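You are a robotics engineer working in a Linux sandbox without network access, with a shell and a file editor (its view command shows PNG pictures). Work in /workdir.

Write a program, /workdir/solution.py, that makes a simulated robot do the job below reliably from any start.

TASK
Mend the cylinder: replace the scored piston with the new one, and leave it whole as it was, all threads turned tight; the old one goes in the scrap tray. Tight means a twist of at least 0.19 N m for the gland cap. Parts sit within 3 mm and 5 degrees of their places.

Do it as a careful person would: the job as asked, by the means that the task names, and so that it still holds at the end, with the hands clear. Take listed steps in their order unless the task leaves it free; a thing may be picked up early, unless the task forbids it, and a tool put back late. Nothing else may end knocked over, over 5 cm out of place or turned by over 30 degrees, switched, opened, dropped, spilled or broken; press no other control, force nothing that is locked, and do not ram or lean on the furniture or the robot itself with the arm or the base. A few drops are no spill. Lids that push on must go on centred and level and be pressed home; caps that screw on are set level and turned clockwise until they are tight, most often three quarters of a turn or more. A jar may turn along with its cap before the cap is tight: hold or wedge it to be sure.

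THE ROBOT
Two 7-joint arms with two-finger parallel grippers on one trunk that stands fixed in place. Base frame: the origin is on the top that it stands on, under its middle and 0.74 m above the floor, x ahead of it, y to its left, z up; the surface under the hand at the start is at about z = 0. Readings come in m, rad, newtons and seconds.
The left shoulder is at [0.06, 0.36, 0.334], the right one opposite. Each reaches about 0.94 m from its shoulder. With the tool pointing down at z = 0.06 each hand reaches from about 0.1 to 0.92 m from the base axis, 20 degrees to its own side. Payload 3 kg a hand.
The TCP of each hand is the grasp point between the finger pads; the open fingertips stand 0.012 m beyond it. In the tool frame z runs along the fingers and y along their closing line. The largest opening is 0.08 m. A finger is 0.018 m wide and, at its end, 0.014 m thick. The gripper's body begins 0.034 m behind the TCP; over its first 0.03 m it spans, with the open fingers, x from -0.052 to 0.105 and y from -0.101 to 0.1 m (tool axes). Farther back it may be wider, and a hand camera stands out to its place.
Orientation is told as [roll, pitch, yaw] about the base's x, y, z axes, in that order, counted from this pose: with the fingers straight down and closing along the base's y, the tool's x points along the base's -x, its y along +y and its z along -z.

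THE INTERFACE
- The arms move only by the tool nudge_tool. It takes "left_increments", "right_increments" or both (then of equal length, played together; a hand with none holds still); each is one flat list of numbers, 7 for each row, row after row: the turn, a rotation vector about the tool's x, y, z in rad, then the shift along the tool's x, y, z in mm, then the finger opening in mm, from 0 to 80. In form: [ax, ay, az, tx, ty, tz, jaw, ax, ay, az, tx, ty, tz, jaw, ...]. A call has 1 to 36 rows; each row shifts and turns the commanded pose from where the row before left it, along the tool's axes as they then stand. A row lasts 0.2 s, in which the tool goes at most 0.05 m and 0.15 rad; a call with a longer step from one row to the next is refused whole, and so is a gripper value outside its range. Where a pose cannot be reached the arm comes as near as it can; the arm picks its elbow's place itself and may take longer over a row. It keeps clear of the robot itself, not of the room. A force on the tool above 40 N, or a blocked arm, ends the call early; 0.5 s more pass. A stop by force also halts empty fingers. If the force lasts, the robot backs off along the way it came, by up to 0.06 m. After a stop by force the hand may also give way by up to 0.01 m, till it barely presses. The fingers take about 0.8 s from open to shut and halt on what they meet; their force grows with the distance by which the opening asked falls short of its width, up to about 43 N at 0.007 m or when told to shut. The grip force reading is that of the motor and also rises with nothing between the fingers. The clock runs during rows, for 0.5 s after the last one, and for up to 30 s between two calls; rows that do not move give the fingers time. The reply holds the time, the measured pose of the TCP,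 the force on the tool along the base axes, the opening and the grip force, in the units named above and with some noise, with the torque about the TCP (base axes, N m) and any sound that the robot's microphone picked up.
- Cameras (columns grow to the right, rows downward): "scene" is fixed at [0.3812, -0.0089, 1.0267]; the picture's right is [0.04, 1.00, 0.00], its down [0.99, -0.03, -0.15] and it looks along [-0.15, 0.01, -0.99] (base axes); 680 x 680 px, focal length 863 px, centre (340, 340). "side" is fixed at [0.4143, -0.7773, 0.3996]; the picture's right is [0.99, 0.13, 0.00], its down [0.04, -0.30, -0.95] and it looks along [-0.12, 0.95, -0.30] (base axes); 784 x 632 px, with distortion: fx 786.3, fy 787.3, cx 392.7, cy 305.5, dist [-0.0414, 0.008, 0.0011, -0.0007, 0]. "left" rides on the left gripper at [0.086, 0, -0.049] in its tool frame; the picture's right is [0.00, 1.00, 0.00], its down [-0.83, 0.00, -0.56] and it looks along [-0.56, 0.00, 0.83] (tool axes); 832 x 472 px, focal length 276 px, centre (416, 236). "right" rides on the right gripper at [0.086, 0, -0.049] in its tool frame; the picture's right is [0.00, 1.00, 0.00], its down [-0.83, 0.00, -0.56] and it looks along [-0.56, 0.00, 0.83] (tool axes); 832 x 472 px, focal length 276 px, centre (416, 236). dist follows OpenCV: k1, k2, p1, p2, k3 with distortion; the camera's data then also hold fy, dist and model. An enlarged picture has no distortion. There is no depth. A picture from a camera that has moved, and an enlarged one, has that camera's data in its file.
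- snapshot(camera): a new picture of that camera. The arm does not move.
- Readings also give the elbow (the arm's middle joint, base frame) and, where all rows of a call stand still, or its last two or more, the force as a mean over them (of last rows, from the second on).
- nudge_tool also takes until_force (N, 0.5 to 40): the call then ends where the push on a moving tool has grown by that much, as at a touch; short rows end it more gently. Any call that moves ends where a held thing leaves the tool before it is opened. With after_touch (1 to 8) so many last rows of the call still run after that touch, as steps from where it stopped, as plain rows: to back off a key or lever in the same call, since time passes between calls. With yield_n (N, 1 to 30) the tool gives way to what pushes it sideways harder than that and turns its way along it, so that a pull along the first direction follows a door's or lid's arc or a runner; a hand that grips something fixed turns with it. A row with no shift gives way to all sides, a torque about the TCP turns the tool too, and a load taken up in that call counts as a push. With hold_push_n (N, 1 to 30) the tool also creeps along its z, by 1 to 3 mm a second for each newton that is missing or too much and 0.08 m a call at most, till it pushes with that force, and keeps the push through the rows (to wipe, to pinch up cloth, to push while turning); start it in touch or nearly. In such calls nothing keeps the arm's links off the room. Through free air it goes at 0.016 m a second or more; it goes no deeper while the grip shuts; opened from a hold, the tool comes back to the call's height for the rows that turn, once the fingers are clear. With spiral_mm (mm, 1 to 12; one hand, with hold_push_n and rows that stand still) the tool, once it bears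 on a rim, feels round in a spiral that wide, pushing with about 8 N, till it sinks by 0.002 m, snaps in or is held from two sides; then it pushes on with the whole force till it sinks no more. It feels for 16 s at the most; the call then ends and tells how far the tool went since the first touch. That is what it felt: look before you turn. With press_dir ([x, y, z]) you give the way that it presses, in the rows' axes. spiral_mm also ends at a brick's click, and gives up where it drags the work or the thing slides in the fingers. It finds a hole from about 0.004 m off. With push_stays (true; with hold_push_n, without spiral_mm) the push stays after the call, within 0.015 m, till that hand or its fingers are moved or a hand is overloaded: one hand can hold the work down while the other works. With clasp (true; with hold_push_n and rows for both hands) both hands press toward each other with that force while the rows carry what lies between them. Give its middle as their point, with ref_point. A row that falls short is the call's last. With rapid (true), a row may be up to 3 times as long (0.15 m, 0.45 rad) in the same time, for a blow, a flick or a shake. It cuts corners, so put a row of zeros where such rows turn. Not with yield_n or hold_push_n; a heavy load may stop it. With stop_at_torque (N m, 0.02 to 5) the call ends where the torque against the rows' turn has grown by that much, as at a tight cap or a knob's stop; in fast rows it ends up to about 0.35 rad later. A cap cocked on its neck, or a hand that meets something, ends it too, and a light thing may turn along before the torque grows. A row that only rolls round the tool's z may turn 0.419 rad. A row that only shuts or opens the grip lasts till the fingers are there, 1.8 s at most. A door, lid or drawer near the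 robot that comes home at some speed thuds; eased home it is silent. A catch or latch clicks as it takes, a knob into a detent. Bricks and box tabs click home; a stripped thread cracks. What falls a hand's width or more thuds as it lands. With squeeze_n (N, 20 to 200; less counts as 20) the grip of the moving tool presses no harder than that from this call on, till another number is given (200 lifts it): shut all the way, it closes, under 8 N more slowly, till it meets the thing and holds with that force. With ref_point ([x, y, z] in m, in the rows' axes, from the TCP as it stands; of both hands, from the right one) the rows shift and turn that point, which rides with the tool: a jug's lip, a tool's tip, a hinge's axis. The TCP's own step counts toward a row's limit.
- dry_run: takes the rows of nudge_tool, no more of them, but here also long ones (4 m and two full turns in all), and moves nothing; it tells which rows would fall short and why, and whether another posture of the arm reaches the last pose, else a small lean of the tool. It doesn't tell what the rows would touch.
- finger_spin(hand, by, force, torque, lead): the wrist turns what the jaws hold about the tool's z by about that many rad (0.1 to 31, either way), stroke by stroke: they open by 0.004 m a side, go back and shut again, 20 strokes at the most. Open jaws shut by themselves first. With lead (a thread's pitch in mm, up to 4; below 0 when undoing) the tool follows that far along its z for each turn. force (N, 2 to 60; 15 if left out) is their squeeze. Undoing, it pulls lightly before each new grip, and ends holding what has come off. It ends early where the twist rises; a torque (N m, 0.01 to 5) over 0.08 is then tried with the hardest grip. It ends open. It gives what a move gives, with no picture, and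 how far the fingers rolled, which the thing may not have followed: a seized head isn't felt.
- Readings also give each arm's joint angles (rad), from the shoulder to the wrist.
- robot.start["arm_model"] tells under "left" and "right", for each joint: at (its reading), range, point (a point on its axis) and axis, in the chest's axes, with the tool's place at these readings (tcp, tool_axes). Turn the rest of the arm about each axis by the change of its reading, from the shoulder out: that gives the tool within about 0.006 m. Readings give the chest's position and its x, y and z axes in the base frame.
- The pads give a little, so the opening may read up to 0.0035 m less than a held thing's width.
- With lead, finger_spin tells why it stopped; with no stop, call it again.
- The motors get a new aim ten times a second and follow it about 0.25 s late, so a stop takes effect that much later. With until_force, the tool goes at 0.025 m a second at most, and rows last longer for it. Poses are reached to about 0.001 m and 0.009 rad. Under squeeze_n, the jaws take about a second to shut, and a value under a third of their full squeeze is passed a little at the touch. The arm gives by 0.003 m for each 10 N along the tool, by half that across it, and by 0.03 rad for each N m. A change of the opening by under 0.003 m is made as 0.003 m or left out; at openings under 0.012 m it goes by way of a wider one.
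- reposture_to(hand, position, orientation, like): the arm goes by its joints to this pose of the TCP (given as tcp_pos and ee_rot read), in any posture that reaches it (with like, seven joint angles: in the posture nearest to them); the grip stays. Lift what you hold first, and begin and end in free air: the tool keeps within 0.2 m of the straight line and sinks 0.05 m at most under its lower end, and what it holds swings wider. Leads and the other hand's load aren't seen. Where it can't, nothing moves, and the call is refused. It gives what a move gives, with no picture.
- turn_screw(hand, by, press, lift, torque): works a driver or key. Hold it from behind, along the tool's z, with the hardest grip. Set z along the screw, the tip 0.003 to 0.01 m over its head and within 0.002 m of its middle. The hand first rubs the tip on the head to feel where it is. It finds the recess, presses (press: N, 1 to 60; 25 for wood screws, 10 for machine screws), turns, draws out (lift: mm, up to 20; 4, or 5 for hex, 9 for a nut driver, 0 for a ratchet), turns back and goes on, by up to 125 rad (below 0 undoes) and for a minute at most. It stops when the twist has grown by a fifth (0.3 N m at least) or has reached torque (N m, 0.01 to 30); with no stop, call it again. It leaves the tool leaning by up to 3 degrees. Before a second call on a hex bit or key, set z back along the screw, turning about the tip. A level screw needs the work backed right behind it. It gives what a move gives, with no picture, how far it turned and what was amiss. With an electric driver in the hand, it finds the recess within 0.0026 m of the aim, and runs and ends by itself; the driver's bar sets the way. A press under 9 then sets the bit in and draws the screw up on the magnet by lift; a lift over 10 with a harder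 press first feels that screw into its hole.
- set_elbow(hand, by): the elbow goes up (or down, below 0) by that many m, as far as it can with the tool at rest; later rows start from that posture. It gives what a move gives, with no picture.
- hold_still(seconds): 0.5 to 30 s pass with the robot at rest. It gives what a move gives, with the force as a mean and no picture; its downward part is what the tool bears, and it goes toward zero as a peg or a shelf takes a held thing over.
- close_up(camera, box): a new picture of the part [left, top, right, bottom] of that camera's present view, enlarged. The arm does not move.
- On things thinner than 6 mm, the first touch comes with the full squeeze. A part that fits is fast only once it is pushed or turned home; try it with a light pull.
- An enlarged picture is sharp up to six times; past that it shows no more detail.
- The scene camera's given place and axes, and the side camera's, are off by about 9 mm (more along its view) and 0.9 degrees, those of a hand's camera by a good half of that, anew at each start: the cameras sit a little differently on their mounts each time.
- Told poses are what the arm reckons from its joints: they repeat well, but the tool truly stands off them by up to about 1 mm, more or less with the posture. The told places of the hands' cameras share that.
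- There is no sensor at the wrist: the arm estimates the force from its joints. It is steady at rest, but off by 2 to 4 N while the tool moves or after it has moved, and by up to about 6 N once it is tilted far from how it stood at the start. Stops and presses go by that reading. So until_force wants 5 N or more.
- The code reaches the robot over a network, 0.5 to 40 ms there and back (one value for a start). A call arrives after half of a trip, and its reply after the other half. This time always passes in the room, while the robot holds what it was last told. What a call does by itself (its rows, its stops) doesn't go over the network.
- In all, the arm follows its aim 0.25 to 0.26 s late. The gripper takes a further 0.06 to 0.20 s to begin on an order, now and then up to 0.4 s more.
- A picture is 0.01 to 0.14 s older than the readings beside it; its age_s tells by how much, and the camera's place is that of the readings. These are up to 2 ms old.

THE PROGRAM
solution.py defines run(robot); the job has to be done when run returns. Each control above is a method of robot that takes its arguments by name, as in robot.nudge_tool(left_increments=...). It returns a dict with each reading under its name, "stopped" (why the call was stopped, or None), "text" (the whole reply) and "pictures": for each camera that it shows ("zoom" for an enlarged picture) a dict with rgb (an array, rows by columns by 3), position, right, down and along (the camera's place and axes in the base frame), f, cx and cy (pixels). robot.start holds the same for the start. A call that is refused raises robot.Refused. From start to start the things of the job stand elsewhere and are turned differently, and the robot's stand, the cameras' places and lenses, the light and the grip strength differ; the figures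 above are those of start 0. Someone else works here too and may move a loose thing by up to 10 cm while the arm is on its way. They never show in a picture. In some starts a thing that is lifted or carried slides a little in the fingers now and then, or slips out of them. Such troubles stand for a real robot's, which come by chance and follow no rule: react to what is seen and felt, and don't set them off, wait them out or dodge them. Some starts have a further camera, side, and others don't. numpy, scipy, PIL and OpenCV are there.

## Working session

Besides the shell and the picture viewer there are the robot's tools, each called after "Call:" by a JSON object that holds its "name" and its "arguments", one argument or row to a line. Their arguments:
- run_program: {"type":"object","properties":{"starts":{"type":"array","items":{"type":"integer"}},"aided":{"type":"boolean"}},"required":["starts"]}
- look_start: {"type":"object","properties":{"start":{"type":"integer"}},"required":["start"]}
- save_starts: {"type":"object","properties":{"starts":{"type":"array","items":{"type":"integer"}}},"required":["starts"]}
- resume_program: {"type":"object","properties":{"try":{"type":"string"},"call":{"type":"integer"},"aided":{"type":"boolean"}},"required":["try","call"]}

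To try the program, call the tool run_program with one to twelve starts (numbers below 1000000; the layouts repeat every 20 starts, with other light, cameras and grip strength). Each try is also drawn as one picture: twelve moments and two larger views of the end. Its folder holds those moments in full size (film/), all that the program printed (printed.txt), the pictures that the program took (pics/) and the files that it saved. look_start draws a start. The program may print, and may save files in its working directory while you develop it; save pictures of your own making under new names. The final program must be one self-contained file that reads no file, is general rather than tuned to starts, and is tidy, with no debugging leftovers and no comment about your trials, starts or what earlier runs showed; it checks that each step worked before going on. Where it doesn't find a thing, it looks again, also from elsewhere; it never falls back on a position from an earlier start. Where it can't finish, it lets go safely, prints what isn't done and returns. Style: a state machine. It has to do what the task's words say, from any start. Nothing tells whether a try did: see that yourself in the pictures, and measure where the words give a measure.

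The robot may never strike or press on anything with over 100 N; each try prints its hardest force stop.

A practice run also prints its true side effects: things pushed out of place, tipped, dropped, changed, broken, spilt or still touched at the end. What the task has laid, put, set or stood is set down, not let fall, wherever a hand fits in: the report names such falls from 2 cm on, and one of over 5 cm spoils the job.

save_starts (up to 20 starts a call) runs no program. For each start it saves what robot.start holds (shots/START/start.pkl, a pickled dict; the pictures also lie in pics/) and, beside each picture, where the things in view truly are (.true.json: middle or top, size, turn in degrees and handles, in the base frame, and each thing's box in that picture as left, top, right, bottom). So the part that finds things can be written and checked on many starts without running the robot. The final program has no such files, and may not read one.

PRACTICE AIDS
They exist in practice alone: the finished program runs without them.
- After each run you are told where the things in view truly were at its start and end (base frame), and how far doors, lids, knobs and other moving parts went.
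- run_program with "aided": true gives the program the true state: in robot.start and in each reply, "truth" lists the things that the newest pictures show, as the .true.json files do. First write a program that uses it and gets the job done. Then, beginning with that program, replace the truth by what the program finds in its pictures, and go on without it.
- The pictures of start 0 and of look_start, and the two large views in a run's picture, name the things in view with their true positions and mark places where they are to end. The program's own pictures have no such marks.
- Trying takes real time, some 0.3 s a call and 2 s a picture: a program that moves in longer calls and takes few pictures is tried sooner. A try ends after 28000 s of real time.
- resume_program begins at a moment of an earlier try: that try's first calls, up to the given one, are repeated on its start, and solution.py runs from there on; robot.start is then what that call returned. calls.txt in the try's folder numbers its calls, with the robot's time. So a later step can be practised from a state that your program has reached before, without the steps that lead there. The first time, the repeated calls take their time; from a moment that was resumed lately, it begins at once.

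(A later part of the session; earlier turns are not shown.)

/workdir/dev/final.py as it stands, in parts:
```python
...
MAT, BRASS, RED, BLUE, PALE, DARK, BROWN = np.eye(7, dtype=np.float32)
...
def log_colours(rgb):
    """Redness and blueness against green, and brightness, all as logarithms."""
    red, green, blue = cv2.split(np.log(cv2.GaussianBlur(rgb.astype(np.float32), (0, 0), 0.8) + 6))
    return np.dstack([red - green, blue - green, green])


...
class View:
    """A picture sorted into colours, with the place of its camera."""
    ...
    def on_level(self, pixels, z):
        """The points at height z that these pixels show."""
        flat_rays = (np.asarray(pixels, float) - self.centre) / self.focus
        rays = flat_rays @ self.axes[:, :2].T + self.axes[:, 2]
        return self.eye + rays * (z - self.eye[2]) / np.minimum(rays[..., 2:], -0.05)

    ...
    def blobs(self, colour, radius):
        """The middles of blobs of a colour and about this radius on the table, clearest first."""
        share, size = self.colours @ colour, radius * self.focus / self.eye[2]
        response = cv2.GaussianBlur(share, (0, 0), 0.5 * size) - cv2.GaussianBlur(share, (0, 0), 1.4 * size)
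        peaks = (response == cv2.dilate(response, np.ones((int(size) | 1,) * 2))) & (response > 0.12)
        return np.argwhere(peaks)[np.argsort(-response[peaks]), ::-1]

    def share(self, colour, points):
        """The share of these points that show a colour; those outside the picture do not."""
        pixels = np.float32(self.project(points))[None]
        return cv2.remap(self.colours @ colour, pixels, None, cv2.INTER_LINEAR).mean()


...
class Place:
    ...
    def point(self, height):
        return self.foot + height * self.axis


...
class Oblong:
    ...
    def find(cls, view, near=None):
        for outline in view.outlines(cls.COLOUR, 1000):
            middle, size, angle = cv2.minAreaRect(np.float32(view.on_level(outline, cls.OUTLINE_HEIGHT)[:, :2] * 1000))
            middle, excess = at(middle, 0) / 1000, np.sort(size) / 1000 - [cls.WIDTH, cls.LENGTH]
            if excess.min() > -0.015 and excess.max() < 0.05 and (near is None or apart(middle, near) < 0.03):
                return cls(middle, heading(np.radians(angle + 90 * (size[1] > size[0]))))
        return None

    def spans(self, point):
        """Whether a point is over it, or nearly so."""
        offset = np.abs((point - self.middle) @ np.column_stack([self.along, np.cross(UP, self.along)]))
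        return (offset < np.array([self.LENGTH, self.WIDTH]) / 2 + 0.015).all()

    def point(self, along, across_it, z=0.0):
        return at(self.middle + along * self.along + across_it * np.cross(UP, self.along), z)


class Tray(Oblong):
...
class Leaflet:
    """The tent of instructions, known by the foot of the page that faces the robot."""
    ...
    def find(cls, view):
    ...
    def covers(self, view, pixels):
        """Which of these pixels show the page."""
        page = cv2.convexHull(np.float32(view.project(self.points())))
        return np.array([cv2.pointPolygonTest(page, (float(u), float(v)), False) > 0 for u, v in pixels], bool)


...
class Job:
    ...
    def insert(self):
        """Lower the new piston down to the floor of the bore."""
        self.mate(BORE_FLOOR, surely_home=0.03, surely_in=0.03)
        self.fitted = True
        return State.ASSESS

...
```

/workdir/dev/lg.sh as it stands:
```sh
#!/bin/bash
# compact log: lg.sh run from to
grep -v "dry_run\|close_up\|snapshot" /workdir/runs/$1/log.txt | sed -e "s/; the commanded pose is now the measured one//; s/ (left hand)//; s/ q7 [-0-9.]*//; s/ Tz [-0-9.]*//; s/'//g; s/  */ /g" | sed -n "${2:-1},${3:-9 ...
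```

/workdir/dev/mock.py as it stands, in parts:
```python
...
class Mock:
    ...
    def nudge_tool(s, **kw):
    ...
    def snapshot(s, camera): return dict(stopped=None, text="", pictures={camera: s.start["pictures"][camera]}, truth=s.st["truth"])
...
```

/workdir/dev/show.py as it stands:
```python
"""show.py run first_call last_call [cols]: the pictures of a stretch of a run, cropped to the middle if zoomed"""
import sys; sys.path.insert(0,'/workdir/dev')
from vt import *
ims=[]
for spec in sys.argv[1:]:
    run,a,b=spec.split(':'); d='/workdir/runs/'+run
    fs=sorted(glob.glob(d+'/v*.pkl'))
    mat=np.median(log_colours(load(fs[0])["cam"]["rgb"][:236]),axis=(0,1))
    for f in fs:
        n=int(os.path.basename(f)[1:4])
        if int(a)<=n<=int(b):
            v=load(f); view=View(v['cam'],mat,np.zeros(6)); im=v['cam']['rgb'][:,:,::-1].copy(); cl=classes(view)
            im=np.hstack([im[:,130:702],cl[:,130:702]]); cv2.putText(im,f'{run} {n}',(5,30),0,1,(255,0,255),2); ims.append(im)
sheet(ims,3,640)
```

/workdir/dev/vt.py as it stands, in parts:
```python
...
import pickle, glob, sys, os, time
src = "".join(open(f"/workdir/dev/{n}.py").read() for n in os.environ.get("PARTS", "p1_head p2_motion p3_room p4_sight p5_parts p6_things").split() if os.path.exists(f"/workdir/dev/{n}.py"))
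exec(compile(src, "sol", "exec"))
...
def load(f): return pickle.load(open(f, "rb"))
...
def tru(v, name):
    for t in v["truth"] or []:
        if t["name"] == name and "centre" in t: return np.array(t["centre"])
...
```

```bash
cd /workdir && python3 dev/show.py 015_start5:63:63 015_start5:72:72 015_start10:59:59 015_start10:66:66 015_start10:73:74 015_start15:54:54 015_start15:61:61 015_start15:71:71 015_start15:63:63 && cp pics/m.png pics/m1.png; for s in 7 11 14 16; do echo "#### $s"; dev/lg.sh 015_start$s | grep -n "== [tsipu]\|XXX\|CHAOS\|!!! [sn]\|choose\|jointly" | awk '/CHAOS drop (scored|new)/{p=1} p' | head -24 | cut -c1-170; done
```

```text
#### 7
56: CHAOS drop scored piston row 3
58: !!! scored piston world [ 0.336 -0.05 0.183] -> [0.377 0.187 0.018] rel [-0.001 -0. 0.033] -> [-0.006 0.016 0.197] tilt 99 yaw 5.0
59: XXX Trouble(the held thing left the tool (injected))
77: fit_jointly scored piston foot [ 0.2699 -0.0576 0.308 ] axis [-0.42 -0.3 -0.85] tilt 149 score 0.01 centre [ 0.25 -0.0718 0.2679]
91: fit_jointly scored piston foot [0.3046 0.0706 0.5837] axis [ 0.07 1. -0.06] tilt 93 score 0.00 centre [0.308 0.1174 0.5811]
92: fit_jointly scored piston foot [0.3728 0.1417 0.0221] axis [ 0.07 0.98 -0.16] tilt 99 score 0.54 centre [0.376 0.1879 0.0145]
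95:== take wanted scored piston cpu 15.2
96: choose cost 0.85 pos [0.3783 0.2204 0.0145] yaw -1.64 pitch 0.00 grip (0.08, 0.014) then None 
106: !!! scored piston world [0.379 0.187 0.018] -> [0.38 0.203 0.031] rel [-0.029 0. -0.002] -> [-0.014 -0. 0.108] tilt 78 yaw -19.0
107: XXX Trouble(stopped in row 8: the held thing left the tool)
139: fit_jointly scored piston foot [0.375 0.1568 0.0282] axis [0.09 0.99 0.08] tilt 85 score 0.58 centre [0.3793 0.2034 0.0319]
142:== take wanted scored piston cpu 25.1
143: choose cost 0.31 pos [0.3824 0.2362 0.0345] yaw -1.66 pitch 0.00 grip (0.08, 0.014) then None 
146: XXX Trouble(the scored piston is not where it was)
161: fit_jointly scored piston foot [0.3731 0.1566 0.0309] axis [0.09 0.99 0.08] tilt 86 score 0.52 centre [0.3775 0.2032 0.0345]
171:== take wanted scored piston cpu 32.5
172: choose cost 0.53 pos [0.3806 0.236 0.037 ] yaw -1.66 pitch 0.18 grip (0.08, 0.014) then None 
175: XXX Trouble(the scored piston is not where it was)
205: fit_jointly scored piston foot [0.3755 0.1568 0.0294] axis [0.08 0.99 0.06] tilt 86 score 0.58 centre [0.3794 0.2036 0.0323]
208:== take wanted scored piston cpu 41.6
209: choose cost 0.66 pos [0.3822 0.2364 0.0343] yaw -1.65 pitch -0.18 grip (0.08, 0.014) then None 
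212: XXX Trouble(the scored piston is not where it was)
227: fit_jointly scored piston foot [0.3736 0.1563 0.0317] axis [0.09 0.99 0.08] tilt 86 score 0.52 centre [0.3776 0.2029 0.0354]
237:== take wanted scored piston cpu 48.6
#### 11
53: CHAOS drop scored piston row 6
55: !!! scored piston world [ 0.285 -0.1 0.182] -> [0.326 0.057 0.037] rel [-0.002 0. 0.033] -> [-0.004 -0.066 0.178] tilt 69 yaw -107.0
56: XXX Trouble(the held thing left the tool (injected))
70: fit_jointly scored piston foot [0.3198 0.086 0.0861] axis [ 0.14 0.45 -0.88] tilt 152 score 0.69 centre [0.3262 0.1072 0.0446]
80:== take wanted scored piston cpu 10.6
81: choose cost 1.09 pos [0.3213 0.091 0.0764] yaw -1.87 pitch 0.00 grip (0.011, 0.036) then None 
84: XXX Trouble(the scored piston is not where it was)
99: fit_jointly scored piston foot [0.3192 0.0849 0.0858] axis [ 0.15 0.45 -0.88] tilt 151 score 0.69 centre [0.3262 0.1063 0.0445]
109:== take wanted scored piston cpu 18.2
110: choose cost 1.45 pos [0.3208 0.0899 0.0761] yaw -1.89 pitch 0.18 grip (0.011, 0.036) then None 
113: XXX Trouble(the scored piston is not where it was)
128: fit_jointly scored piston foot [0.3203 0.103 0.0162] axis [ 0.12 -0.94 0.33] tilt 71 score 0.68 centre [0.3258 0.059 0.0317]
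132:== take wanted scored piston cpu 23.2
133: choose cost 0.74 pos [0.3246 0.0684 0.0284] yaw -1.45 pitch 0.00 grip (0.037, 0.014) then None 
145:== scrap wanted scored piston cpu 24.1
146: choose cost 12.87 pos [0.3202 0.1306 0.0242] yaw -1.57 pitch 0.25 grip (0.037, 0.014) then None 
148: !!! scored piston world [0.326 0.057 0.172] -> [0.32 0.126 0.162] rel [-0.003 0.001 -0.008] -> [-0.003 0. -0.008] tilt 83 yaw -142.0
152: !!! scored piston world [0.32 0.127 0.026] -> [0.32 0.122 0.018] rel [-0.003 0. -0.008] -> [-0.042 -0.001 0.124] tilt 99 yaw 136.0
158:== take wanted new piston cpu 25.1
159: choose cost 0.00 pos [ 0.3779 -0.2557 0.08 ] yaw 0.00 pitch 0.00 grip (0.08, 0.014) then None 
167: !!! new piston world [ 0.379 -0.255 0.047] -> [ 0.376 -0.278 0.049] rel [-0. -0. 0.032] -> [ 0.003 -0.023 0.118] tilt 27 yaw -130.0
168: XXX Trouble(stopped in row 6: the held thing left the tool)
171: !!! new piston world [ 0.376 -0.278 0.049] -> [ 0.378 -0.255 0.047] rel [ 0.003 -0.023 0.118] -> [0.001 0. 0.12 ] tilt 0 yaw -127.0
177:== take wanted new piston cpu 26.3
#### 14
87: CHAOS drop new piston row 4
89: !!! new piston world [ 0.248 -0.195 0.182] -> [ 0.344 -0.19 0.014] rel [0.001 0. 0.033] -> [-0.108 -0.09 0.201] tilt 99 yaw 19.0
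91: XXX Trouble(the held thing left the tool (injected))
104: fit_jointly new piston foot [ 0.3523 -0.237 0.0216] axis [-0.15 0.98 -0.16] tilt 99 score 0.80 centre [ 0.345 -0.1912 0.0143]
106:== take wanted new piston cpu 17.0
107: choose cost 10.96 pos [ 0.3399 -0.159 0.0145] yaw -1.41 pitch 0.00 grip (0.08, 0.014) then None 
117:== put_down wanted new piston cpu 17.6
118: choose cost 13.08 pos [ 0.3499 -0.3475 0.0148] yaw -0.39 pitch 0.01 grip (0.08, 0.014) then -3.53 
123: !!! new piston world [ 0.382 -0.361 0.014] -> [ 0.377 -0.37 0.014] rel [-0.035 0.001 -0. ] -> [-0.035 -0.01 0.133] tilt 98 yaw -168.0
163:== take wanted new piston cpu 32.9
164: choose cost 0.10 pos [ 0.2355 -0.1007 0.106 ] yaw 0.39 pitch 0.00 grip (0.08, 0.014) then None 
169: XXX Trouble(the fingers missed the new piston)
212:== take wanted new piston cpu 45.7
213: choose cost 0.10 pos [ 0.2355 -0.1007 0.106 ] yaw -0.39 pitch 0.00 grip (0.08, 0.014) then None 
218: XXX Trouble(the fingers missed the new piston)
261:== take wanted new piston cpu 59.0
262: choose cost 0.14 pos [ 0.2355 -0.1007 0.106 ] yaw -0.79 pitch 0.00 grip (0.08, 0.014) then None 
267: XXX Trouble(the fingers missed the new piston)
292: fit_jointly new piston foot [ 0.4165 -0.3943 0.0187] axis [-0.84 0.54 -0.03] tilt 92 score 0.61 centre [ 0.3769 -0.3691 0.0173]
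294:== take wanted new piston cpu 68.9
295: choose cost 2.97 pos [ 0.3491 -0.3513 0.0175] yaw -3.71 pitch 0.60 grip (0.08, 0.014) then None 
306:== put_down wanted new piston cpu 69.6
307: choose cost 5.23 pos [ 0.3811 -0.3211 0.0812] yaw -0.79 pitch -0.92 grip (0.08, 0.014) then None 
309: !!! new piston world [ 0.378 -0.369 0.148] -> [ 0.383 -0.321 0.181] rel [0.026 0. 0.022] -> [0.026 0.001 0.022] tilt 11 yaw 128.0
#### 16
74: CHAOS drop new piston row 4
76: !!! new piston world [ 0.364 -0.178 0.183] -> [ 0.484 -0.097 0.014] rel [ 0.002 -0. 0.032] -> [-0.147 -0.046 0.201] tilt 99 yaw -75.0
77: XXX Trouble(the held thing left the tool (injected))
80: !!! new piston world [ 0.484 -0.097 0.014] -> [ 0.487 -0.093 0.014] rel [-0.147 -0.046 0.201] -> [-0.15 -0.042 0.201] tilt 99 yaw -114.0
120:== take wanted new piston cpu 16.5
121: choose cost 0.10 pos [ 0.3361 -0.0505 0.106 ] yaw -0.39 pitch 0.00 grip (0.08, 0.014) then None 
126: XXX Trouble(the fingers missed the new piston)
169:== take wanted new piston cpu 28.0
170: choose cost 0.10 pos [ 0.3361 -0.0505 0.106 ] yaw 0.39 pitch 0.00 grip (0.08, 0.014) then None 
175: XXX Trouble(the fingers missed the new piston)
218:== take wanted new piston cpu 38.8
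219: choose cost 0.14 pos [ 0.3361 -0.0505 0.106 ] yaw -0.79 pitch 0.00 grip (0.08, 0.014) then None 
224: XXX Trouble(the fingers missed the new piston)
249: fit_jointly new piston foot [ 0.5235 -0.1214 0.0234] axis [-0.76 0.63 -0.18] tilt 100 score 0.79 centre [ 0.4879 -0.0919 0.0151]
251:== take wanted new piston cpu 46.4
252: choose cost 11.53 pos [ 0.4629 -0.0712 0.0145] yaw -3.83 pitch 0.00 grip (0.08, 0.014) then None 
262:== put_down wanted new piston cpu 47.1
263: choose cost 11.97 pos [ 0.3676 -0.23 0.0143] yaw -1.96 pitch -0.03 grip (0.08, 0.014) then -1.96 
278: fit_jointly new piston foot [ 0.3951 -0.1592 0.0205] axis [-0.35 -0.93 -0.14] tilt 98 score 0.78 centre [ 0.3785 -0.2027 0.0138]
280:== take wanted new piston cpu 52.2
281: choose cost 2.82 pos [ 0.3669 -0.2332 0.0173] yaw -1.93 pitch 0.80 grip (0.08, 0.014) then None 
289:== put_down wanted new piston cpu 52.5
290: choose cost 3.65 pos [ 0.3475 -0.2031 0.0788] yaw -3.53 pitch -0.91 grip (0.08, 0.014) then None 
292: !!! new piston world [ 0.378 -0.203 0.148] -> [ 0.34 -0.2 0.182] rel [ 0.019 -0. 0.027] -> [ 0.02 -0.001 0.026] tilt 1 yaw -166.0
```

View /workdir/pics/m1.png

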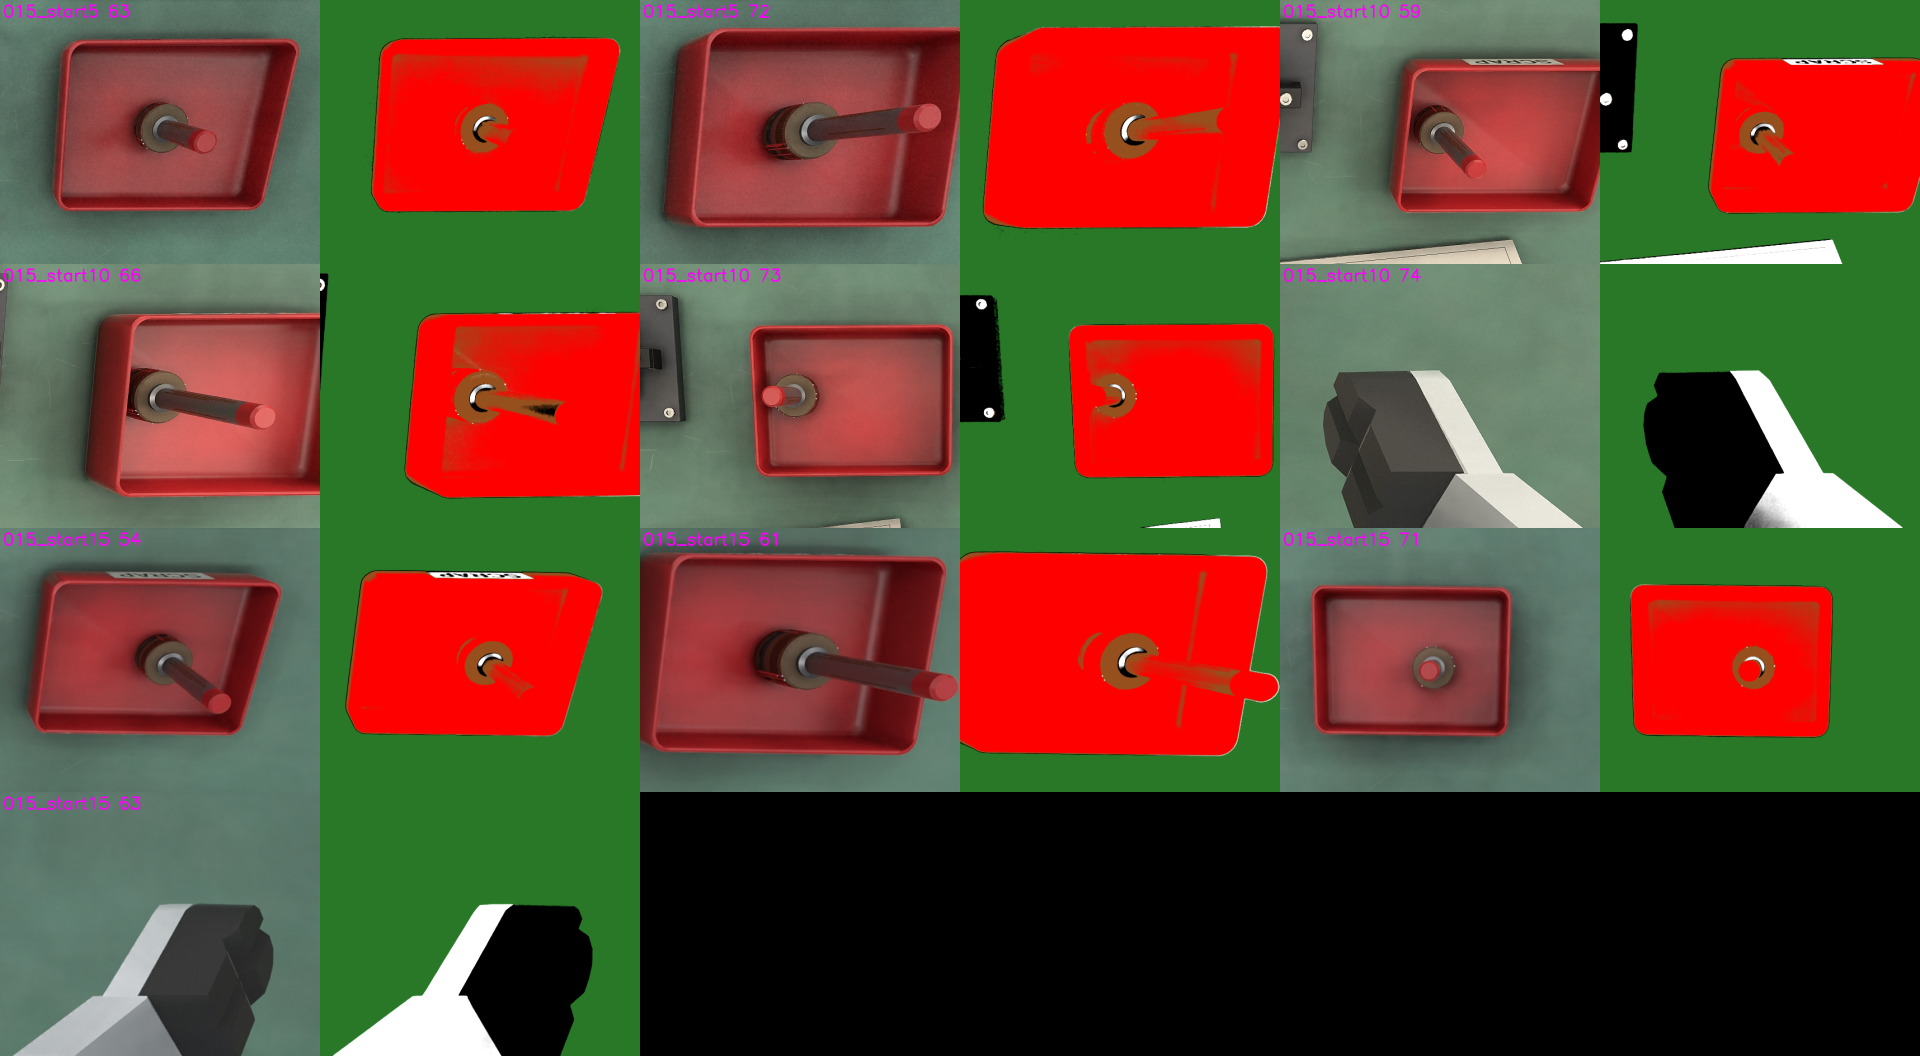

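```bash
cd /workdir && cat > solution.py <<'EOF'
def run(robot):
    def go(rows, **k):
        r = robot.nudge_tool(left_increments=[x for row in rows for x in row], **k)
        print(r["left_ee_rot"][2], "Tz", r["left_torque"][2], r["left_gripper_force"], r["stopped"], [l for l in r["text"].split("\n") if "heard" in l])
    go([[0]*7]*4, squeeze_n=200)
    for i in range(8):
        go([[0, 0, 0.04, 0, 0, 0, 0]] + [[0]*7]*3)
    go([[0]*6+[66]]*4)
    go([[0, 0, 0, 0, 0, -20, 66]]*3)
    r = robot.snapshot(camera="left")
    print([t for t in r["truth"] if t["name"] == "gland cap"])
EOF
```

```text
(no output)
```

Call:
{"name": "resume_program", "arguments": {
  "try": "014_start0",
  "call": 110,
  "aided": true
}}

```text
start 0: the program ran to its end; ended at 191 s after 12 calls; force stops 0; side effects: none; picture: runs/016_start0/film.png
truly, at the start (base frame, m): new piston middle [0.381, -0.172, 0.047], turned 179.0 degrees; gland cap middle [0.285, 0.0, 0.087], turned -90.0 degrees; scored piston middle [0.285, 0.0, 0.073], turned -90.0 degrees; scrap tray top [0.32, 0.22, 0.004], turned -90.0 degrees; leaflet middle [0.601, -0.064, 0.133], turned -71.0 degrees; scrap tray middle [0.32, 0.22, 0.018], turned -90.0 degrees
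truly, at the end (base frame, m): new piston middle [0.285, 0.0, 0.073], turned 179.0 degrees; gland cap middle [0.285, 0.0, 0.087], turned -23.0 degrees; scored piston middle [0.341, 0.222, 0.051], turned -90.0 degrees; scrap tray top [0.32, 0.22, 0.004], turned -90.0 degrees; scrap tray middle [0.32, 0.22, 0.018], turned -90.0 degrees; leaflet middle [0.601, -0.064, 0.133], turned -71.0 degrees
-2.679 Tz 0.09 43.7 None []
-2.709 Tz 0.45 43.4 None []
-2.745 Tz 0.41 43.3 None []
-2.791 Tz 0.44 43.0 None []
-2.814 Tz 1.03 42.4 None []
-2.852 Tz 0.98 42.2 None []
-2.894 Tz 0.93 41.2 None []
-2.929 Tz 0.96 39.8 None []
-2.96 Tz 1.19 38.6 None []
-2.998 Tz 0.04 0.0 None []
-2.998 Tz -0.06 0.0 None []
[{'name': 'gland cap', 'centre': [0.285, 0.0, 0.087], 'size': [0.054, 0.054, 0.026], 'yaw': -23.0, 'tilt': 0, 'foot_top_z': [0.074, 0.1]}]
```

```bash
cd /workdir && cat > /tmp/d.py <<'EOF'
import sys; sys.path.insert(0,'/workdir/dev')
from vt import *
for d in sorted(glob.glob('/workdir/runs/01[45]_start*')):
    fs=sorted(glob.glob(d+'/v*_assess.pkl'))
    mat=np.median(log_colours(load(fs[0])["cam"]["rgb"][:236]),axis=(0,1))
    seen=set(); old=None; out=[]; leaf=None
    for f in fs:
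        v=load(f)
        if v['cam']['f']>300: continue
        o=tru(v,'scored piston'); old=o if o is not None else old
        key=(tuple(np.round(old,2)),tuple(np.round(v['pos'],1)))
        if key in seen: continue
        seen.add(key)
        view=View(v['cam'],mat,np.zeros(6)); tray=Tray.find(view); leaf=leaf or Leaflet.find(view)
        if tray is None: out.append('notray'); continue
        inside=np.array([tray.point(a,b,0.015) for a in np.linspace(-0.06,0.06,40) for b in np.linspace(-0.04,0.04,27)])
        sh=view.share(DARK+BROWN,inside)
        size=0.018*view.focus/view.eye[2]; share=view.colours@BROWN
        resp=cv2.GaussianBlur(share,(0,0),0.5*size)-cv2.GaussianBlur(share,(0,0),1.4*size)
        b=view.blobs(BROWN,0.018); s=view.on_level(b,0.018); ok=(s[:,0]>0.03)&(s[:,0]<0.66)&(abs(s[:,1])<0.55)&~leaf.covers(view,b)
        out.append(('IN ' if tray.spans(old) else 'out')+f' {sh:.3f} '+' '.join(('T' if tray.spans(p) else 'o')+f'{resp[q[1],q[0]]:.2f}' for q,p in list(zip(b[ok],s[ok]))[:2]))
    print(d[-11:],' | '.join(out))
EOF
python3 /tmp/d.py
```

```text
/014_start0 out 0.001  | IN  0.106 T0.43
/014_start1 out 0.000  | out 0.000 o0.22 o0.14 | IN  0.103 T0.44 o0.13 | IN  0.115 T0.45 T0.23
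/014_start2 out 0.001  | IN  0.105 T0.41 o0.12
/014_start3 out 0.000  | IN  0.107 T0.42 o0.13
/014_start4 out 0.002 T0.15 o0.13 | out 0.000 o0.14 o0.13 | IN  0.105 T0.43 T0.20
/014_start8 out 0.000 o0.15 | IN  0.116 o0.44 T0.43 | IN  0.169 T0.44 T0.37
015_start10 out 0.000 o0.12 | out 0.027 o0.19 T0.19 | IN  0.103 T0.42 o0.16 | IN  0.192 T0.37 T0.23 | IN  0.110 T0.45 T0.18 | IN  0.124 T0.44 o0.14
015_start11 out 0.004 T0.17 | IN  0.123 T0.50 T0.16 | IN  0.145 T0.50 o0.14 | IN  0.172 T0.39 T0.19
015_start12 out 0.000  | out 0.000 o0.14 o0.13 | IN  0.092 T0.43 o0.13
015_start13 out 0.000  | out 0.006 o0.13 | out 0.012 o0.28 T0.17 | IN  0.087 T0.44 | IN  0.118 T0.44 o0.14
015_start14 out 0.005 T0.15 o0.14 | out 0.000 o0.17 | out 0.013 o0.43 T0.18 | out 0.000 o0.17 | IN  0.113 T0.44 T0.13 | IN  0.111 T0.44 T0.14 | IN  0.120 T0.45 T0.20 | IN  0.101 T0.44 o0.18
015_start15 out 0.000  | IN  0.094 T0.42 | IN  0.101 T0.43 o0.16 | IN  0.107 T0.37 T0.18 | IN  0.120 T0.44 o0.13
015_start16 out 0.000  | IN  0.101 T0.44 o0.29 | IN  0.122 T0.45 T0.22 | IN  0.107 T0.36 T0.17 | IN  0.151 T0.45 o0.14
015_start18 out 0.000  | out 0.010 o0.20 o0.14 | IN  0.095 T0.43 | IN  0.134 T0.43 T0.21 | IN  0.151 T0.37 T0.25 | IN  0.165 T0.41 T0.15 | IN  0.097 T0.43 | IN  0.138 T0.42 T0.25
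/015_start5 out 0.017 T0.26 o0.15 | out 0.002 o0.18 | out 0.018 o0.40 T0.19 | IN  0.131 T0.46 T0.28 | IN  0.129 T0.42 T0.23 | IN  0.124 T0.43 T0.21 | IN  0.104 T0.46 o0.22
/015_start6 out 0.002  | IN  0.117 T0.43 | IN  0.174 T0.42 T0.30
/015_start7 out 0.000  | IN  0.131 T0.51 T0.16 | IN  0.137 T0.50 T0.19 | IN  0.190 T0.51 T0.23 | IN  0.132 T0.52 o0.16 | IN  0.118 T0.54 o0.15 | IN  0.185 T0.58 T0.25 | IN  0.117 T0.54 o0.14 | IN  0.136 T0.53 o0.18
/015_start9 out 0.000  | IN  0.100 T0.43 o0.12 | IN  0.110 T0.43 T0.20
```

```bash
cd /workdir && dev/lg.sh 015_start9 | grep "== [tsipu]\|XXX\|CHAOS\|!!! [g]\|choose\|jointly\|fell\|TOUCH" | awk '/== seat/{p=1} p' | head -50 | cut -c1-175; echo; dev/lg.sh 015_start18 546 640 | grep -v "fit_fallen\|cap_on\|fit_level gland"| cut -c1-175
```

```text
== seat wanted gland cap cpu 12.7
 choose cost 1.21 pos [ 0.3347 -0.0494 0.0935] yaw -0.39 pitch 0.00 grip (0.015, 0.054) then None 
 !!! gland cap world [0.12 0.003 0.148] -> [0.209 0.003 0.016] rel [-0.001 0.001 0.002] -> [0.05 0.014 0.134] tilt 176 yaw 28.0
 XXX Trouble(stopped in row 4: the held thing left the tool)
 !!! gland cap world [0.209 0.003 0.016] -> [0.209 0.004 0.013] rel [0.05 0.014 0.134] -> [0.051 0.015 0.137] tilt 180 yaw 27.0
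 fit_jointly gland cap foot [0.2087 0.0039 0.0285] axis [-0.07 0.05 -1. ] tilt 175 score 0.91 centre [0.2077 0.0045 0.0145]
== take wanted gland cap cpu 21.9
 choose cost 12.87 pos [0.2076 0.0046 0.0172] yaw 0.00 pitch -0.45 grip (0.015, 0.054) then None 
== put_down wanted gland cap cpu 22.8
 choose cost 17.08 pos [0.4626 0.4 0.0282] yaw 0.00 pitch 0.97 grip (0.015, 0.054) then -3.19 
 !!! gland cap world [0.209 0.006 0.148] -> [0.459 0.4 0.158] rel [-0.002 0.001 0.007] -> [-0.003 0. 0.007] tilt 99 yaw 73.0
186 l {until_force: 6} t 248.7 [0.4627, 0.3994, 0.0337] [0.002, 0.965, 0.002] F [1.5, -1.8, 2.9] op 0.0538 42.2 stopped in row 16: TOUCH 
 !!! gland cap world [0.458 0.4 0.028] -> [0.462 0.406 0.027] rel [-0.002 0.001 0.007] -> [-0.108 0.006 0.075] tilt 90 yaw 89.0
 fit_jointly gland cap foot [0.4712 0.4047 0.027 ] axis [-1. 0.02 0. ] tilt 90 score 0.83 centre [0.4572 0.4051 0.0271]
== take wanted gland cap cpu 30.9
 choose cost 4.29 pos [0.4562 0.4051 0.0271] yaw -0.02 pitch -0.45 grip (0.015, 0.054) then None 
 XXX Trouble(the arm fell short)
 fit_jointly gland cap foot [0.4522 0.4103 0.0291] axis [ 1. 0.01 -0.09] tilt 95 score 0.80 centre [0.4662 0.4104 0.0278]
== take wanted gland cap cpu 39.0
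 choose cost 3.98 pos [0.4672 0.4104 0.0277] yaw 0.01 pitch 0.95 grip (0.015, 0.054) then None 
== put_down wanted gland cap cpu 40.0
 choose cost 4.58 pos [ 0.1804 -0.04 0.0241] yaw 0.00 pitch -0.32 grip (0.015, 0.054) then None 
 !!! gland cap world [0.462 0.407 0.161] -> [ 0.18 -0.04 0.156] rel [0. 0. 0.004] -> [ 0.001 -0. 0.004] tilt 162 yaw 13.0
234 l {until_force: 6} t 320.3 [0.1807, -0.0398, 0.0206] [0.0, -0.314, 0.0] F [0.2, 1.4, -0.1] op 0.0534 42.2 stopped in row 18: TOUCH 
 !!! gland cap world [ 0.181 -0.039 0.017] -> [ 0.177 -0.039 0.013] rel [0.001 0.001 0.004] -> [0.046 0. 0.129] tilt 180 yaw 12.0
 fit_jointly gland cap foot [ 0.1745 -0.0387 0.0285] axis [ 0.08 -0.06 -1. ] tilt 174 score 0.89 centre [ 0.1756 -0.0396 0.0146]
== take wanted gland cap cpu 51.9
 choose cost 13.80 pos [ 0.1756 -0.0397 0.0172] yaw 0.00 pitch -0.45 grip (0.015, 0.054) then None 
== put_down wanted gland cap cpu 52.6
 choose cost 16.65 pos [0.2174 0.0801 0.0289] yaw -3.14 pitch 0.96 grip (0.015, 0.054) then 0.06 
 !!! gland cap world [ 0.177 -0.039 0.147] -> [0.223 0.08 0.161] rel [ 0.001 -0. 0.006] -> [ 0. -0. 0.006] tilt 99 yaw -127.0
261 l {until_force: 6} t 365.0 [0.2181, 0.0794, 0.0305] [-0.002, 0.955, 3.138] F [-1.5, 1.1, -0.5] op 0.0534 41.6 stopped in row 17: TOUCH 
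 !!! gland cap world [0.223 0.08 0.028] -> [0.218 0.086 0.027] rel [ 0.001 -0.001 0.005] -> [-0.107 -0.007 0.077] tilt 90 yaw -90.0
 fit_jointly gland cap foot [0.203 0.085 0.0272] axis [ 1. 0.01 -0.01] tilt 91 score 0.86 centre [0.217 0.0852 0.0271]
== take wanted gland cap cpu 61.3
 choose cost 5.20 pos [0.218 0.0852 0.0271] yaw 0.01 pitch 0.70 grip (0.015, 0.054) then None 
== put_down wanted gland cap cpu 61.8
 choose cost 4.91 pos [ 0.1804 -0.04 0.0241] yaw 0.00 pitch -0.48 grip (0.015, 0.054) then None 
 !!! gland cap world [0.217 0.087 0.163] -> [ 0.18 -0.04 0.159] rel [ 0. -0. 0.001] -> [0. 0.001 0.001] tilt 23 yaw -26.0
284 l {until_force: 6} t 411.1 [0.1792, -0.0403, 0.0227] [0.002, -0.482, 0.0] F [-1.9, 0.2, -1.8] op 0.0542 41.6 stopped in row 17: TOUCH 
 !!! gland cap world [ 0.179 -0.04 0.022] -> [ 0.193 -0.042 0.013] rel [0.001 0. 0.001] -> [ 0.053 -0.002 0.131] tilt 0 yaw -25.0
== take wanted gland cap cpu 66.0
 choose cost 0.04 pos [ 0.1923 -0.0416 0.015 ] yaw -0.39 pitch 0.00 grip (0.015, 0.054) then None 
== seat wanted gland cap cpu 66.5
 choose cost 1.21 pos [ 0.3347 -0.0494 0.0935] yaw -0.79 pitch 0.00 grip (0.015, 0.054) then None 
301 l {until_force: 8} t 436.5 [0.3345, -0.0497, 0.0942] [0.0, 0.004, -0.782] F [-1.4, -0.3, 0.2] op 0.0542 41.6 stopped in row 21: TOUCH 
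== tighten wanted gland cap cpu 66.5

== put_down wanted new piston cpu 121.5
 choose cost 4.01 pos [ 0.332 -0.16 0.0786] yaw 0.00 pitch -1.05 grip (0.08, 0.014) then None 
436 l t 444.0 [0.3315, -0.1598, 0.213] [0.01, -1.049, -0.015] F [-2.2, -1.1, 0.2] op 0.0132 35.9 
 !!! new piston world [ 0.341 -0.159 0.149] -> [ 0.341 -0.16 0.181] rel [0.024 0. 0.024] -> [ 0.023 -0. 0.024] tilt 2 yaw -23.0
437 l t 444.7 [0.3314, -0.1599, 0.2131] [0.01, -1.047, -0.016] F [-2.2, -1.1, 0.2] op 0.0132 36.1 
 XXX Trouble(the arm fell short)
== recover wanted new piston cpu 126.0
438 l t 445.4 [0.3317, -0.1597, 0.2131] [0.002, -1.051, -0.002] F [-2.0, -1.2, 1.0] op 0.0132 35.7 
439 l t 446.2 [0.3315, -0.16, 0.214] [0.0, -1.051, -0.002] F [-1.8, -1.1, 0.8] op 0.0132 36.2 
== assess wanted new piston cpu 126.0
440 l t 449.3 [0.3006, -0.03, 0.3604] [-0.001, 0.18, -0.006] F [-0.9, -0.5, -1.9] op 0.0132 36.0 
 !!! new piston world [ 0.341 -0.16 0.182] -> [ 0.274 -0.03 0.341] rel [0.023 0. 0.024] -> [ 0.023 -0. 0.024] tilt 68 yaw -48.0
== put_down wanted new piston cpu 126.0
 choose cost 4.47 pos [ 0.223 -0.0873 0.0786] yaw -4.32 pitch -1.05 grip (0.08, 0.014) then None 
462 l t 462.1 [0.2272, -0.0847, 0.2234] [-0.325, -0.963, 2.368] F [0.2, 2.0, -3.5] op 0.0132 36.0 
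 !!! new piston world [ 0.274 -0.03 0.341] -> [ 0.225 -0.069 0.191] rel [ 0.023 -0. 0.024] -> [0.019 0. 0.03 ] tilt 14 yaw 99.0
463 l t 463.4 [0.2234, -0.0875, 0.2135] [-0.003, -1.049, 1.967] F [0.3, 1.5, -2.5] op 0.0132 36.0 
464 l t 464.6 [0.2234, -0.0877, 0.124] [-0.003, -1.049, 1.967] F [0.7, 0.6, -2.3] op 0.0132 36.3 
465 l {until_force: 6} t 468.3 [0.2235, -0.0876, 0.0812] [-0.005, -1.049, 1.969] F [0.6, 1.3, -0.5] op 0.0132 36.0 stopped in row 16: TOUCH 
466 l t 471.2 [0.223, -0.0871, 0.2103] [-0.005, -1.047, 1.969] F [1.4, 1.8, -0.6] op 0.0302 0.0 
 !!! new piston world [ 0.218 -0.073 0.049] -> [ 0.213 -0.062 0.047] rel [ 0.02 -0. 0.03] -> [0.128 0. 0.105] tilt 0 yaw 90.0
== assess wanted new piston cpu 130.9
467 l t 479.6 [0.2941, -0.0341, 0.3489] [0.007, 0.208, -0.336] F [-2.6, 0.3, -0.3] op 0.0798 0.0 
468 l t 480.9 [0.2997, -0.0299, 0.3596] [-0.002, 0.178, -0.002] F [-1.7, -0.2, -0.7] op 0.0798 0.1 
 fit_level new piston foot [ 0.2123 -0.0622 0. ] axis [0. 0. 1.] tilt 0 score 0.73 centre [ 0.2123 -0.0622 0.047 ]
 fit_level new piston foot [0.3183 0.0298 0. ] axis [0. 0. 1.] tilt 0 score 0.25 centre [0.3183 0.0298 0.047 ]
 fit_level new piston foot [0.6099 0.2808 0. ] axis [0. 0. 1.] tilt 0 score 0.15 centre [0.6099 0.2808 0.047 ]
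 fit_level new piston foot [ 0.3571 -0.0181 0. ] axis [0. 0. 1.] tilt 0 score 0.17 centre [ 0.3571 -0.0181 0.047 ]
477 l t 485.3 [0.36, -0.2002, 0.3398] [0.004, 0.447, -0.004] F [-1.3, 1.5, -0.2] op 0.0798 0.1 
 fit_level new piston foot [ 0.2119 -0.0619 0. ] axis [0. 0. 1.] tilt 0 score 0.79 centre [ 0.2119 -0.0619 0.047 ]
== take wanted new piston cpu 137.0
 choose cost 0.00 pos [ 0.2119 -0.0619 0.08 ] yaw 0.00 pitch 0.00 grip (0.08, 0.014) then None 
483 l t 491.6 [0.211, -0.0617, 0.1322] [0.0, 0.005, 0.0] F [-1.5, 0.3, -0.8] op 0.0798 0.1 
 fit_level new piston foot [ 0.2132 -0.0628 0. ] axis [0. 0. 1.] tilt 0 score 0.80 centre [ 0.2132 -0.0628 0.047 ]
486 l t 492.7 [0.2128, -0.0628, 0.1321] [0.0, 0.007, 0.0] F [-1.5, 0.8, -0.2] op 0.0798 0.1 
487 l t 493.9 [0.2127, -0.0628, 0.132] [0.0, 0.007, 0.0] F [-1.3, 0.7, -0.2] op 0.0304 0.0 
488 l {until_force: 7.0} t 498.0 [0.2128, -0.0632, 0.08] [0.0, 0.007, 0.0] F [-1.0, -0.3, 0.5] op 0.0304 0.0 
489 l {squeeze_n: 200} t 499.1 [0.2127, -0.0632, 0.0799] [0.0, 0.007, 0.0] F [-1.3, -0.2, 0.5] op 0.0141 36.0 
490 l t 501.5 [0.2124, -0.0623, 0.167] [0.0, 0.002, 0.0] F [-1.6, 0.1, 0.4] op 0.0 25.0 stopped in row 6: the held thing left the tool 
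 !!! new piston world [ 0.213 -0.063 0.047] -> [0.232 0.015 0.014] rel [-0.001 0. 0.033] -> [-0.02 0.077 0.153] tilt 99 yaw -171.0
 XXX Trouble(stopped in row 6: the held thing left the tool)
== recover wanted new piston cpu 137.6
491 l t 502.2 [0.2124, -0.0623, 0.1669] [0.0, 0.002, 0.0] F [-1.0, 0.0, 0.4] op 0.0 24.5 
 !!! new piston world [0.232 0.015 0.014] -> [0.236 0.015 0.014] rel [-0.02 0.077 0.153] -> [-0.024 0.077 0.153] tilt 99 yaw -172.0
== assess wanted new piston cpu 137.6
492 l t 505.1 [0.3, -0.0296, 0.3605] [0.002, 0.182, 0.0] F [-2.2, 1.3, -0.5] op 0.0798 0.2 
 fit_level new piston foot [ 0.2356 -0.0169 0. ] axis [0. 0. 1.] tilt 0 score 0.36 centre [ 0.2356 -0.0169 0.047 ]
498 l t 508.6 [0.3594, -0.1998, 0.3393] [0.002, 0.448, -0.002] F [-2.2, 1.5, -1.0] op 0.0798 0.0 
 fit_level new piston foot [0.2263 0.0088 0. ] axis [0. 0. 1.] tilt 0 score 0.19 centre [0.2263 0.0088 0.047 ]
 fit_jointly new piston foot [ 0.2364 -0.0308 0.0211] axis [-0.04 0.99 -0.14] tilt 98 score 0.82 centre [0.2347 0.0157 0.0147]
== take wanted new piston cpu 141.6
 choose cost 14.64 pos [ 0.236 -0.02 0.0406] yaw 0.04 pitch -0.18 grip (0.011, 0.022) then None 
504 l t 514.6 [0.2369, -0.0196, 0.0923] [-0.002, -0.178, 0.037] F [-1.1, 0.4, 0.8] op 0.0798 0.1 
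 !!! gland cap world [0.18 0.001 0.013] -> [0.156 0.067 0.013] rel [0.021 0.2 0.372] -> [0.09 0.09 0.064] tilt 0 yaw 123.0
 !!! gland cap world [0.156 0.067 0.013] -> [0.154 0.071 0.013] rel [0.09 0.09 0.064] -> [0.092 0.094 0.064] tilt 0 yaw 123.0
 !!! gland cap world [0.154 0.071 0.013] -> [0.152 0.077 0.013] rel [0.092 0.094 0.064] -> [0.094 0.1 0.063] tilt 0 yaw 123.0
 fit_level new piston foot [ 0.2371 -0.0316 0.0211] axis [-0.03 0.99 -0.14] tilt 98 score 0.74 centre [0.2355 0.015 0.0147]
507 l t 515.8 [0.2366, -0.0211, 0.0923] [-0.002, -0.178, 0.035] F [-1.5, 0.3, 0.6] op 0.0798 0.0 
508 l t 516.9 [0.2367, -0.0211, 0.0923] [0.002, -0.181, 0.035] F [-1.2, 0.2, 0.7] op 0.0382 0.0 
509 l {until_force: 7.0} t 521.0 [0.2367, -0.021, 0.0417] [0.002, -0.181, 0.035] F [-2.6, -0.1, 0.7] op 0.0382 0.1 
510 l {squeeze_n: 200} t 522.1 [0.2367, -0.021, 0.0416] [0.002, -0.181, 0.035] F [-2.7, 0.0, 0.7] op 0.0214 35.8 
 !!! new piston world [0.236 0.015 0.014] -> [0.236 0.014 0.016] rel [0.004 0.036 0.027] -> [0.004 0.035 0.025] tilt 93 yaw -176.0
511 l t 523.5 [0.2366, -0.0204, 0.12] [0.0, -0.183, 0.035] F [-2.2, -0.3, 0.9] op 0.0 25.2 stopped in row 5: the held thing left the tool 
 !!! new piston world [0.236 0.014 0.016] -> [0.237 0.015 0.014] rel [0.004 0.035 0.025] -> [0.018 0.035 0.105] tilt 99 yaw -178.0
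 XXX Trouble(stopped in row 5: the held thing left the tool)
== recover wanted new piston cpu 142.0
512 l t 524.2 [0.2366, -0.0203, 0.1199] [0.002, -0.181, 0.035] F [-2.0, -0.4, 0.5] op 0.0 26.0 
513 l t 525.1 [0.2364, -0.0201, 0.149] [0.002, -0.183, 0.035] F [-1.8, -0.1, 1.2] op 0.0 25.8 
== assess wanted new piston cpu 142.0
514 l t 528.1 [0.2996, -0.0292, 0.36] [0.0, 0.178, 0.0] F [-0.9, 0.5, -0.2] op 0.0798 0.0 
 fit_level new piston foot [ 0.2344 -0.0182 0. ] axis [0. 0. 1.] tilt 0 score 0.37 centre [ 0.2344 -0.0182 0.047 ]
520 l t 531.4 [0.3594, -0.2007, 0.3404] [-0.002, 0.445, -0.002] F [-1.1, 2.2, -1.0] op 0.0798 0.1 
 fit_level new piston foot [ 0.2308 -0.0036 0. ] axis [0. 0. 1.] tilt 0 score 0.17 centre [ 0.2308 -0.0036 0.047 ]
 fit_jointly new piston foot [ 0.235 -0.0315 0.0213] axis [ 0.01 0.99 -0.14] tilt 98 score 0.81 centre [0.2355 0.015 0.0145]
```

```bash
cd /workdir && dev/lg.sh 015_start7 | awk '/== take wanted new/{p=1} p' | grep "== [tsipu]\|XXX\|CHAOS\|!!! [n]\|choose\|jointly\|fell\|TOUCH\|left the" | cut -c1-175; dev/lg.sh 015_start6 | awk '/CHAOS drop new/{p=1} p' | grep "== [tsipu]\|XXX\|CHAOS\|!!! [n]\|choose\|jointly\|fell\|TOUCH\|left the" | head -20 | cut -c1-175
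```

```text
== take wanted new piston cpu 80.9
 choose cost 0.00 pos [ 0.3136 -0.1775 0.08 ] yaw 0.00 pitch 0.00 grip (0.08, 0.014) then None 
318 l t 329.2 [0.3145, -0.1766, 0.1458] [0.0, 0.002, 0.001] F [0.2, 0.1, -1.5] op 0.0 22.3 stopped in row 4: the held thing left the tool 
 XXX Trouble(stopped in row 4: the held thing left the tool)
== take wanted new piston cpu 82.1
 choose cost 0.00 pos [ 0.3151 -0.1778 0.08 ] yaw 0.00 pitch 0.00 grip (0.08, 0.014) then None 
 CHAOS drop new piston row 3
 !!! new piston world [ 0.314 -0.178 0.047] -> [ 0.308 -0.253 0.014] rel [ 0.001 -0. 0.032] -> [ 0.008 -0.075 0.168] tilt 99 yaw 179.0
 XXX Trouble(the held thing left the tool (injected))
 fit_jointly new piston foot [ 0.3113 -0.2061 0.0202] axis [-0.05 -0.99 -0.14] tilt 98 score 0.81 centre [ 0.3088 -0.2525 0.0136]
== take wanted new piston cpu 86.1
 choose cost 10.18 pos [ 0.307 -0.2852 0.0145] yaw -1.63 pitch 0.00 grip (0.08, 0.014) then None 
== put_down wanted new piston cpu 86.5
 choose cost 11.70 pos [ 0.34 -0.2327 0.0146] yaw -1.57 pitch 0.01 grip (0.08, 0.014) then -1.57 
361 l {until_force: 6} t 380.1 [0.3397, -0.2324, 0.0132] [0.004, 0.011, -1.574] F [0.3, 0.1, 1.5] op 0.0135 28.2 stopped in row 18: TOUCH 
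 fit_jointly new piston foot [ 0.3423 -0.1531 0.0201] axis [-0.02 -0.99 -0.14] tilt 98 score 0.80 centre [ 0.3415 -0.1997 0.0136]
== take wanted new piston cpu 91.5
 choose cost 3.30 pos [ 0.341 -0.2324 0.0175] yaw -1.59 pitch 0.60 grip (0.08, 0.014) then None 
383 l t 408.1 [0.3416, -0.2313, 0.1521] [-0.002, 0.599, -1.59] F [0.3, 0.5, 0.0] op 0.0 20.9 stopped in row 8: the held thing left the tool [heard: thud]
 !!! new piston world [ 0.342 -0.2 0.014] -> [ 0.338 -0.228 0.014] rel [0.024 0. 0.02 ] -> [-0.075 -0.003 0.116] tilt 99 yaw 178.0
 XXX Trouble(stopped in row 8: the held thing left the tool)
 fit_jointly new piston foot [ 0.3398 -0.1815 0.02 ] axis [-0.03 -0.99 -0.14] tilt 98 score 0.80 centre [ 0.3383 -0.228 0.0137]
== take wanted new piston cpu 95.5
 choose cost 3.29 pos [ 0.3372 -0.2607 0.0175] yaw -1.60 pitch 0.60 grip (0.08, 0.014) then None 
405 l t 434.2 [0.3366, -0.2597, 0.0793] [0.002, 0.597, -1.604] F [1.5, 1.1, -0.8] op 0.0 20.2 stopped in row 4: the held thing left the tool 
 !!! new piston world [ 0.338 -0.228 0.014] -> [ 0.335 -0.24 0.014] rel [0.025 0. 0.021] -> [-0.02 -0.002 0.065] tilt 99 yaw 177.0
 XXX Trouble(stopped in row 4: the held thing left the tool)
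 CHAOS drop new piston row 6
 !!! new piston world [ 0.286 -0.237 0.183] -> [ 0.347 -0.087 0.014] rel [ 0. -0. 0.032] -> [-0.064 -0.086 0.201] tilt 98 yaw -16.0
 XXX Trouble(the held thing left the tool (injected))
 fit_jointly new piston foot [ 0.349 -0.1357 0.0263] axis [-0.05 0.98 -0.21] tilt 102 score 0.80 centre [ 0.3468 -0.0897 0.0166]
== take wanted new piston cpu 9.1
 choose cost 13.03 pos [ 0.3485 -0.1249 0.024 ] yaw -1.52 pitch 0.36 grip (0.011, 0.036) then None 
== put_down wanted new piston cpu 9.6
 choose cost 13.52 pos [ 0.4129 -0.2536 0.0197] yaw -0.39 pitch 0.42 grip (0.011, 0.036) then -3.53 
 !!! new piston world [ 0.348 -0.088 0.148] -> [ 0.382 -0.241 0.146] rel [0.026 0.001 0.022] -> [0.027 0. 0.022] tilt 95 yaw 55.0
99 l {until_force: 6} t 139.6 [0.4133, -0.2535, 0.0238] [0.004, 0.417, -0.387] F [-0.4, 3.6, 1.8] op 0.035 27.2 stopped in row 16: TOUCH 
 !!! new piston world [ 0.382 -0.241 0.015] -> [ 0.381 -0.24 0.014] rel [ 0.027 -0. 0.022] -> [-0.023 -0. 0.137] tilt 99 yaw 47.0
 fit_jointly new piston foot [ 0.4218 -0.2606 0.0216] axis [-0.91 0.38 -0.16] tilt 99 score 0.78 centre [ 0.379 -0.2426 0.0143]
== take wanted new piston cpu 15.9
 choose cost 3.01 pos [ 0.3489 -0.2301 0.0173] yaw -3.54 pitch 0.80 grip (0.08, 0.014) then None 
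== put_down wanted new piston cpu 16.6
 choose cost 3.62 pos [ 0.3431 -0.1675 0.0787] yaw -4.32 pitch -0.93 grip (0.08, 0.014) then None 
 !!! new piston world [ 0.381 -0.241 0.148] -> [ 0.34 -0.159 0.182] rel [0.021 0.001 0.027] -> [ 0.02 -0. 0.026] tilt 1 yaw 90.0
128 l {until_force: 6} t 186.1 [0.3429, -0.1671, 0.0788] [0.005, -0.928, 1.957] F [-0.1, 0.8, 2.8] op 0.0133 27.0 stopped in row 17: TOUCH 
== take wanted new piston cpu 21.6
 choose cost 0.00 pos [ 0.3369 -0.1594 0.08 ] yaw 0.00 pitch 0.00 grip (0.08, 0.014) then None 
```

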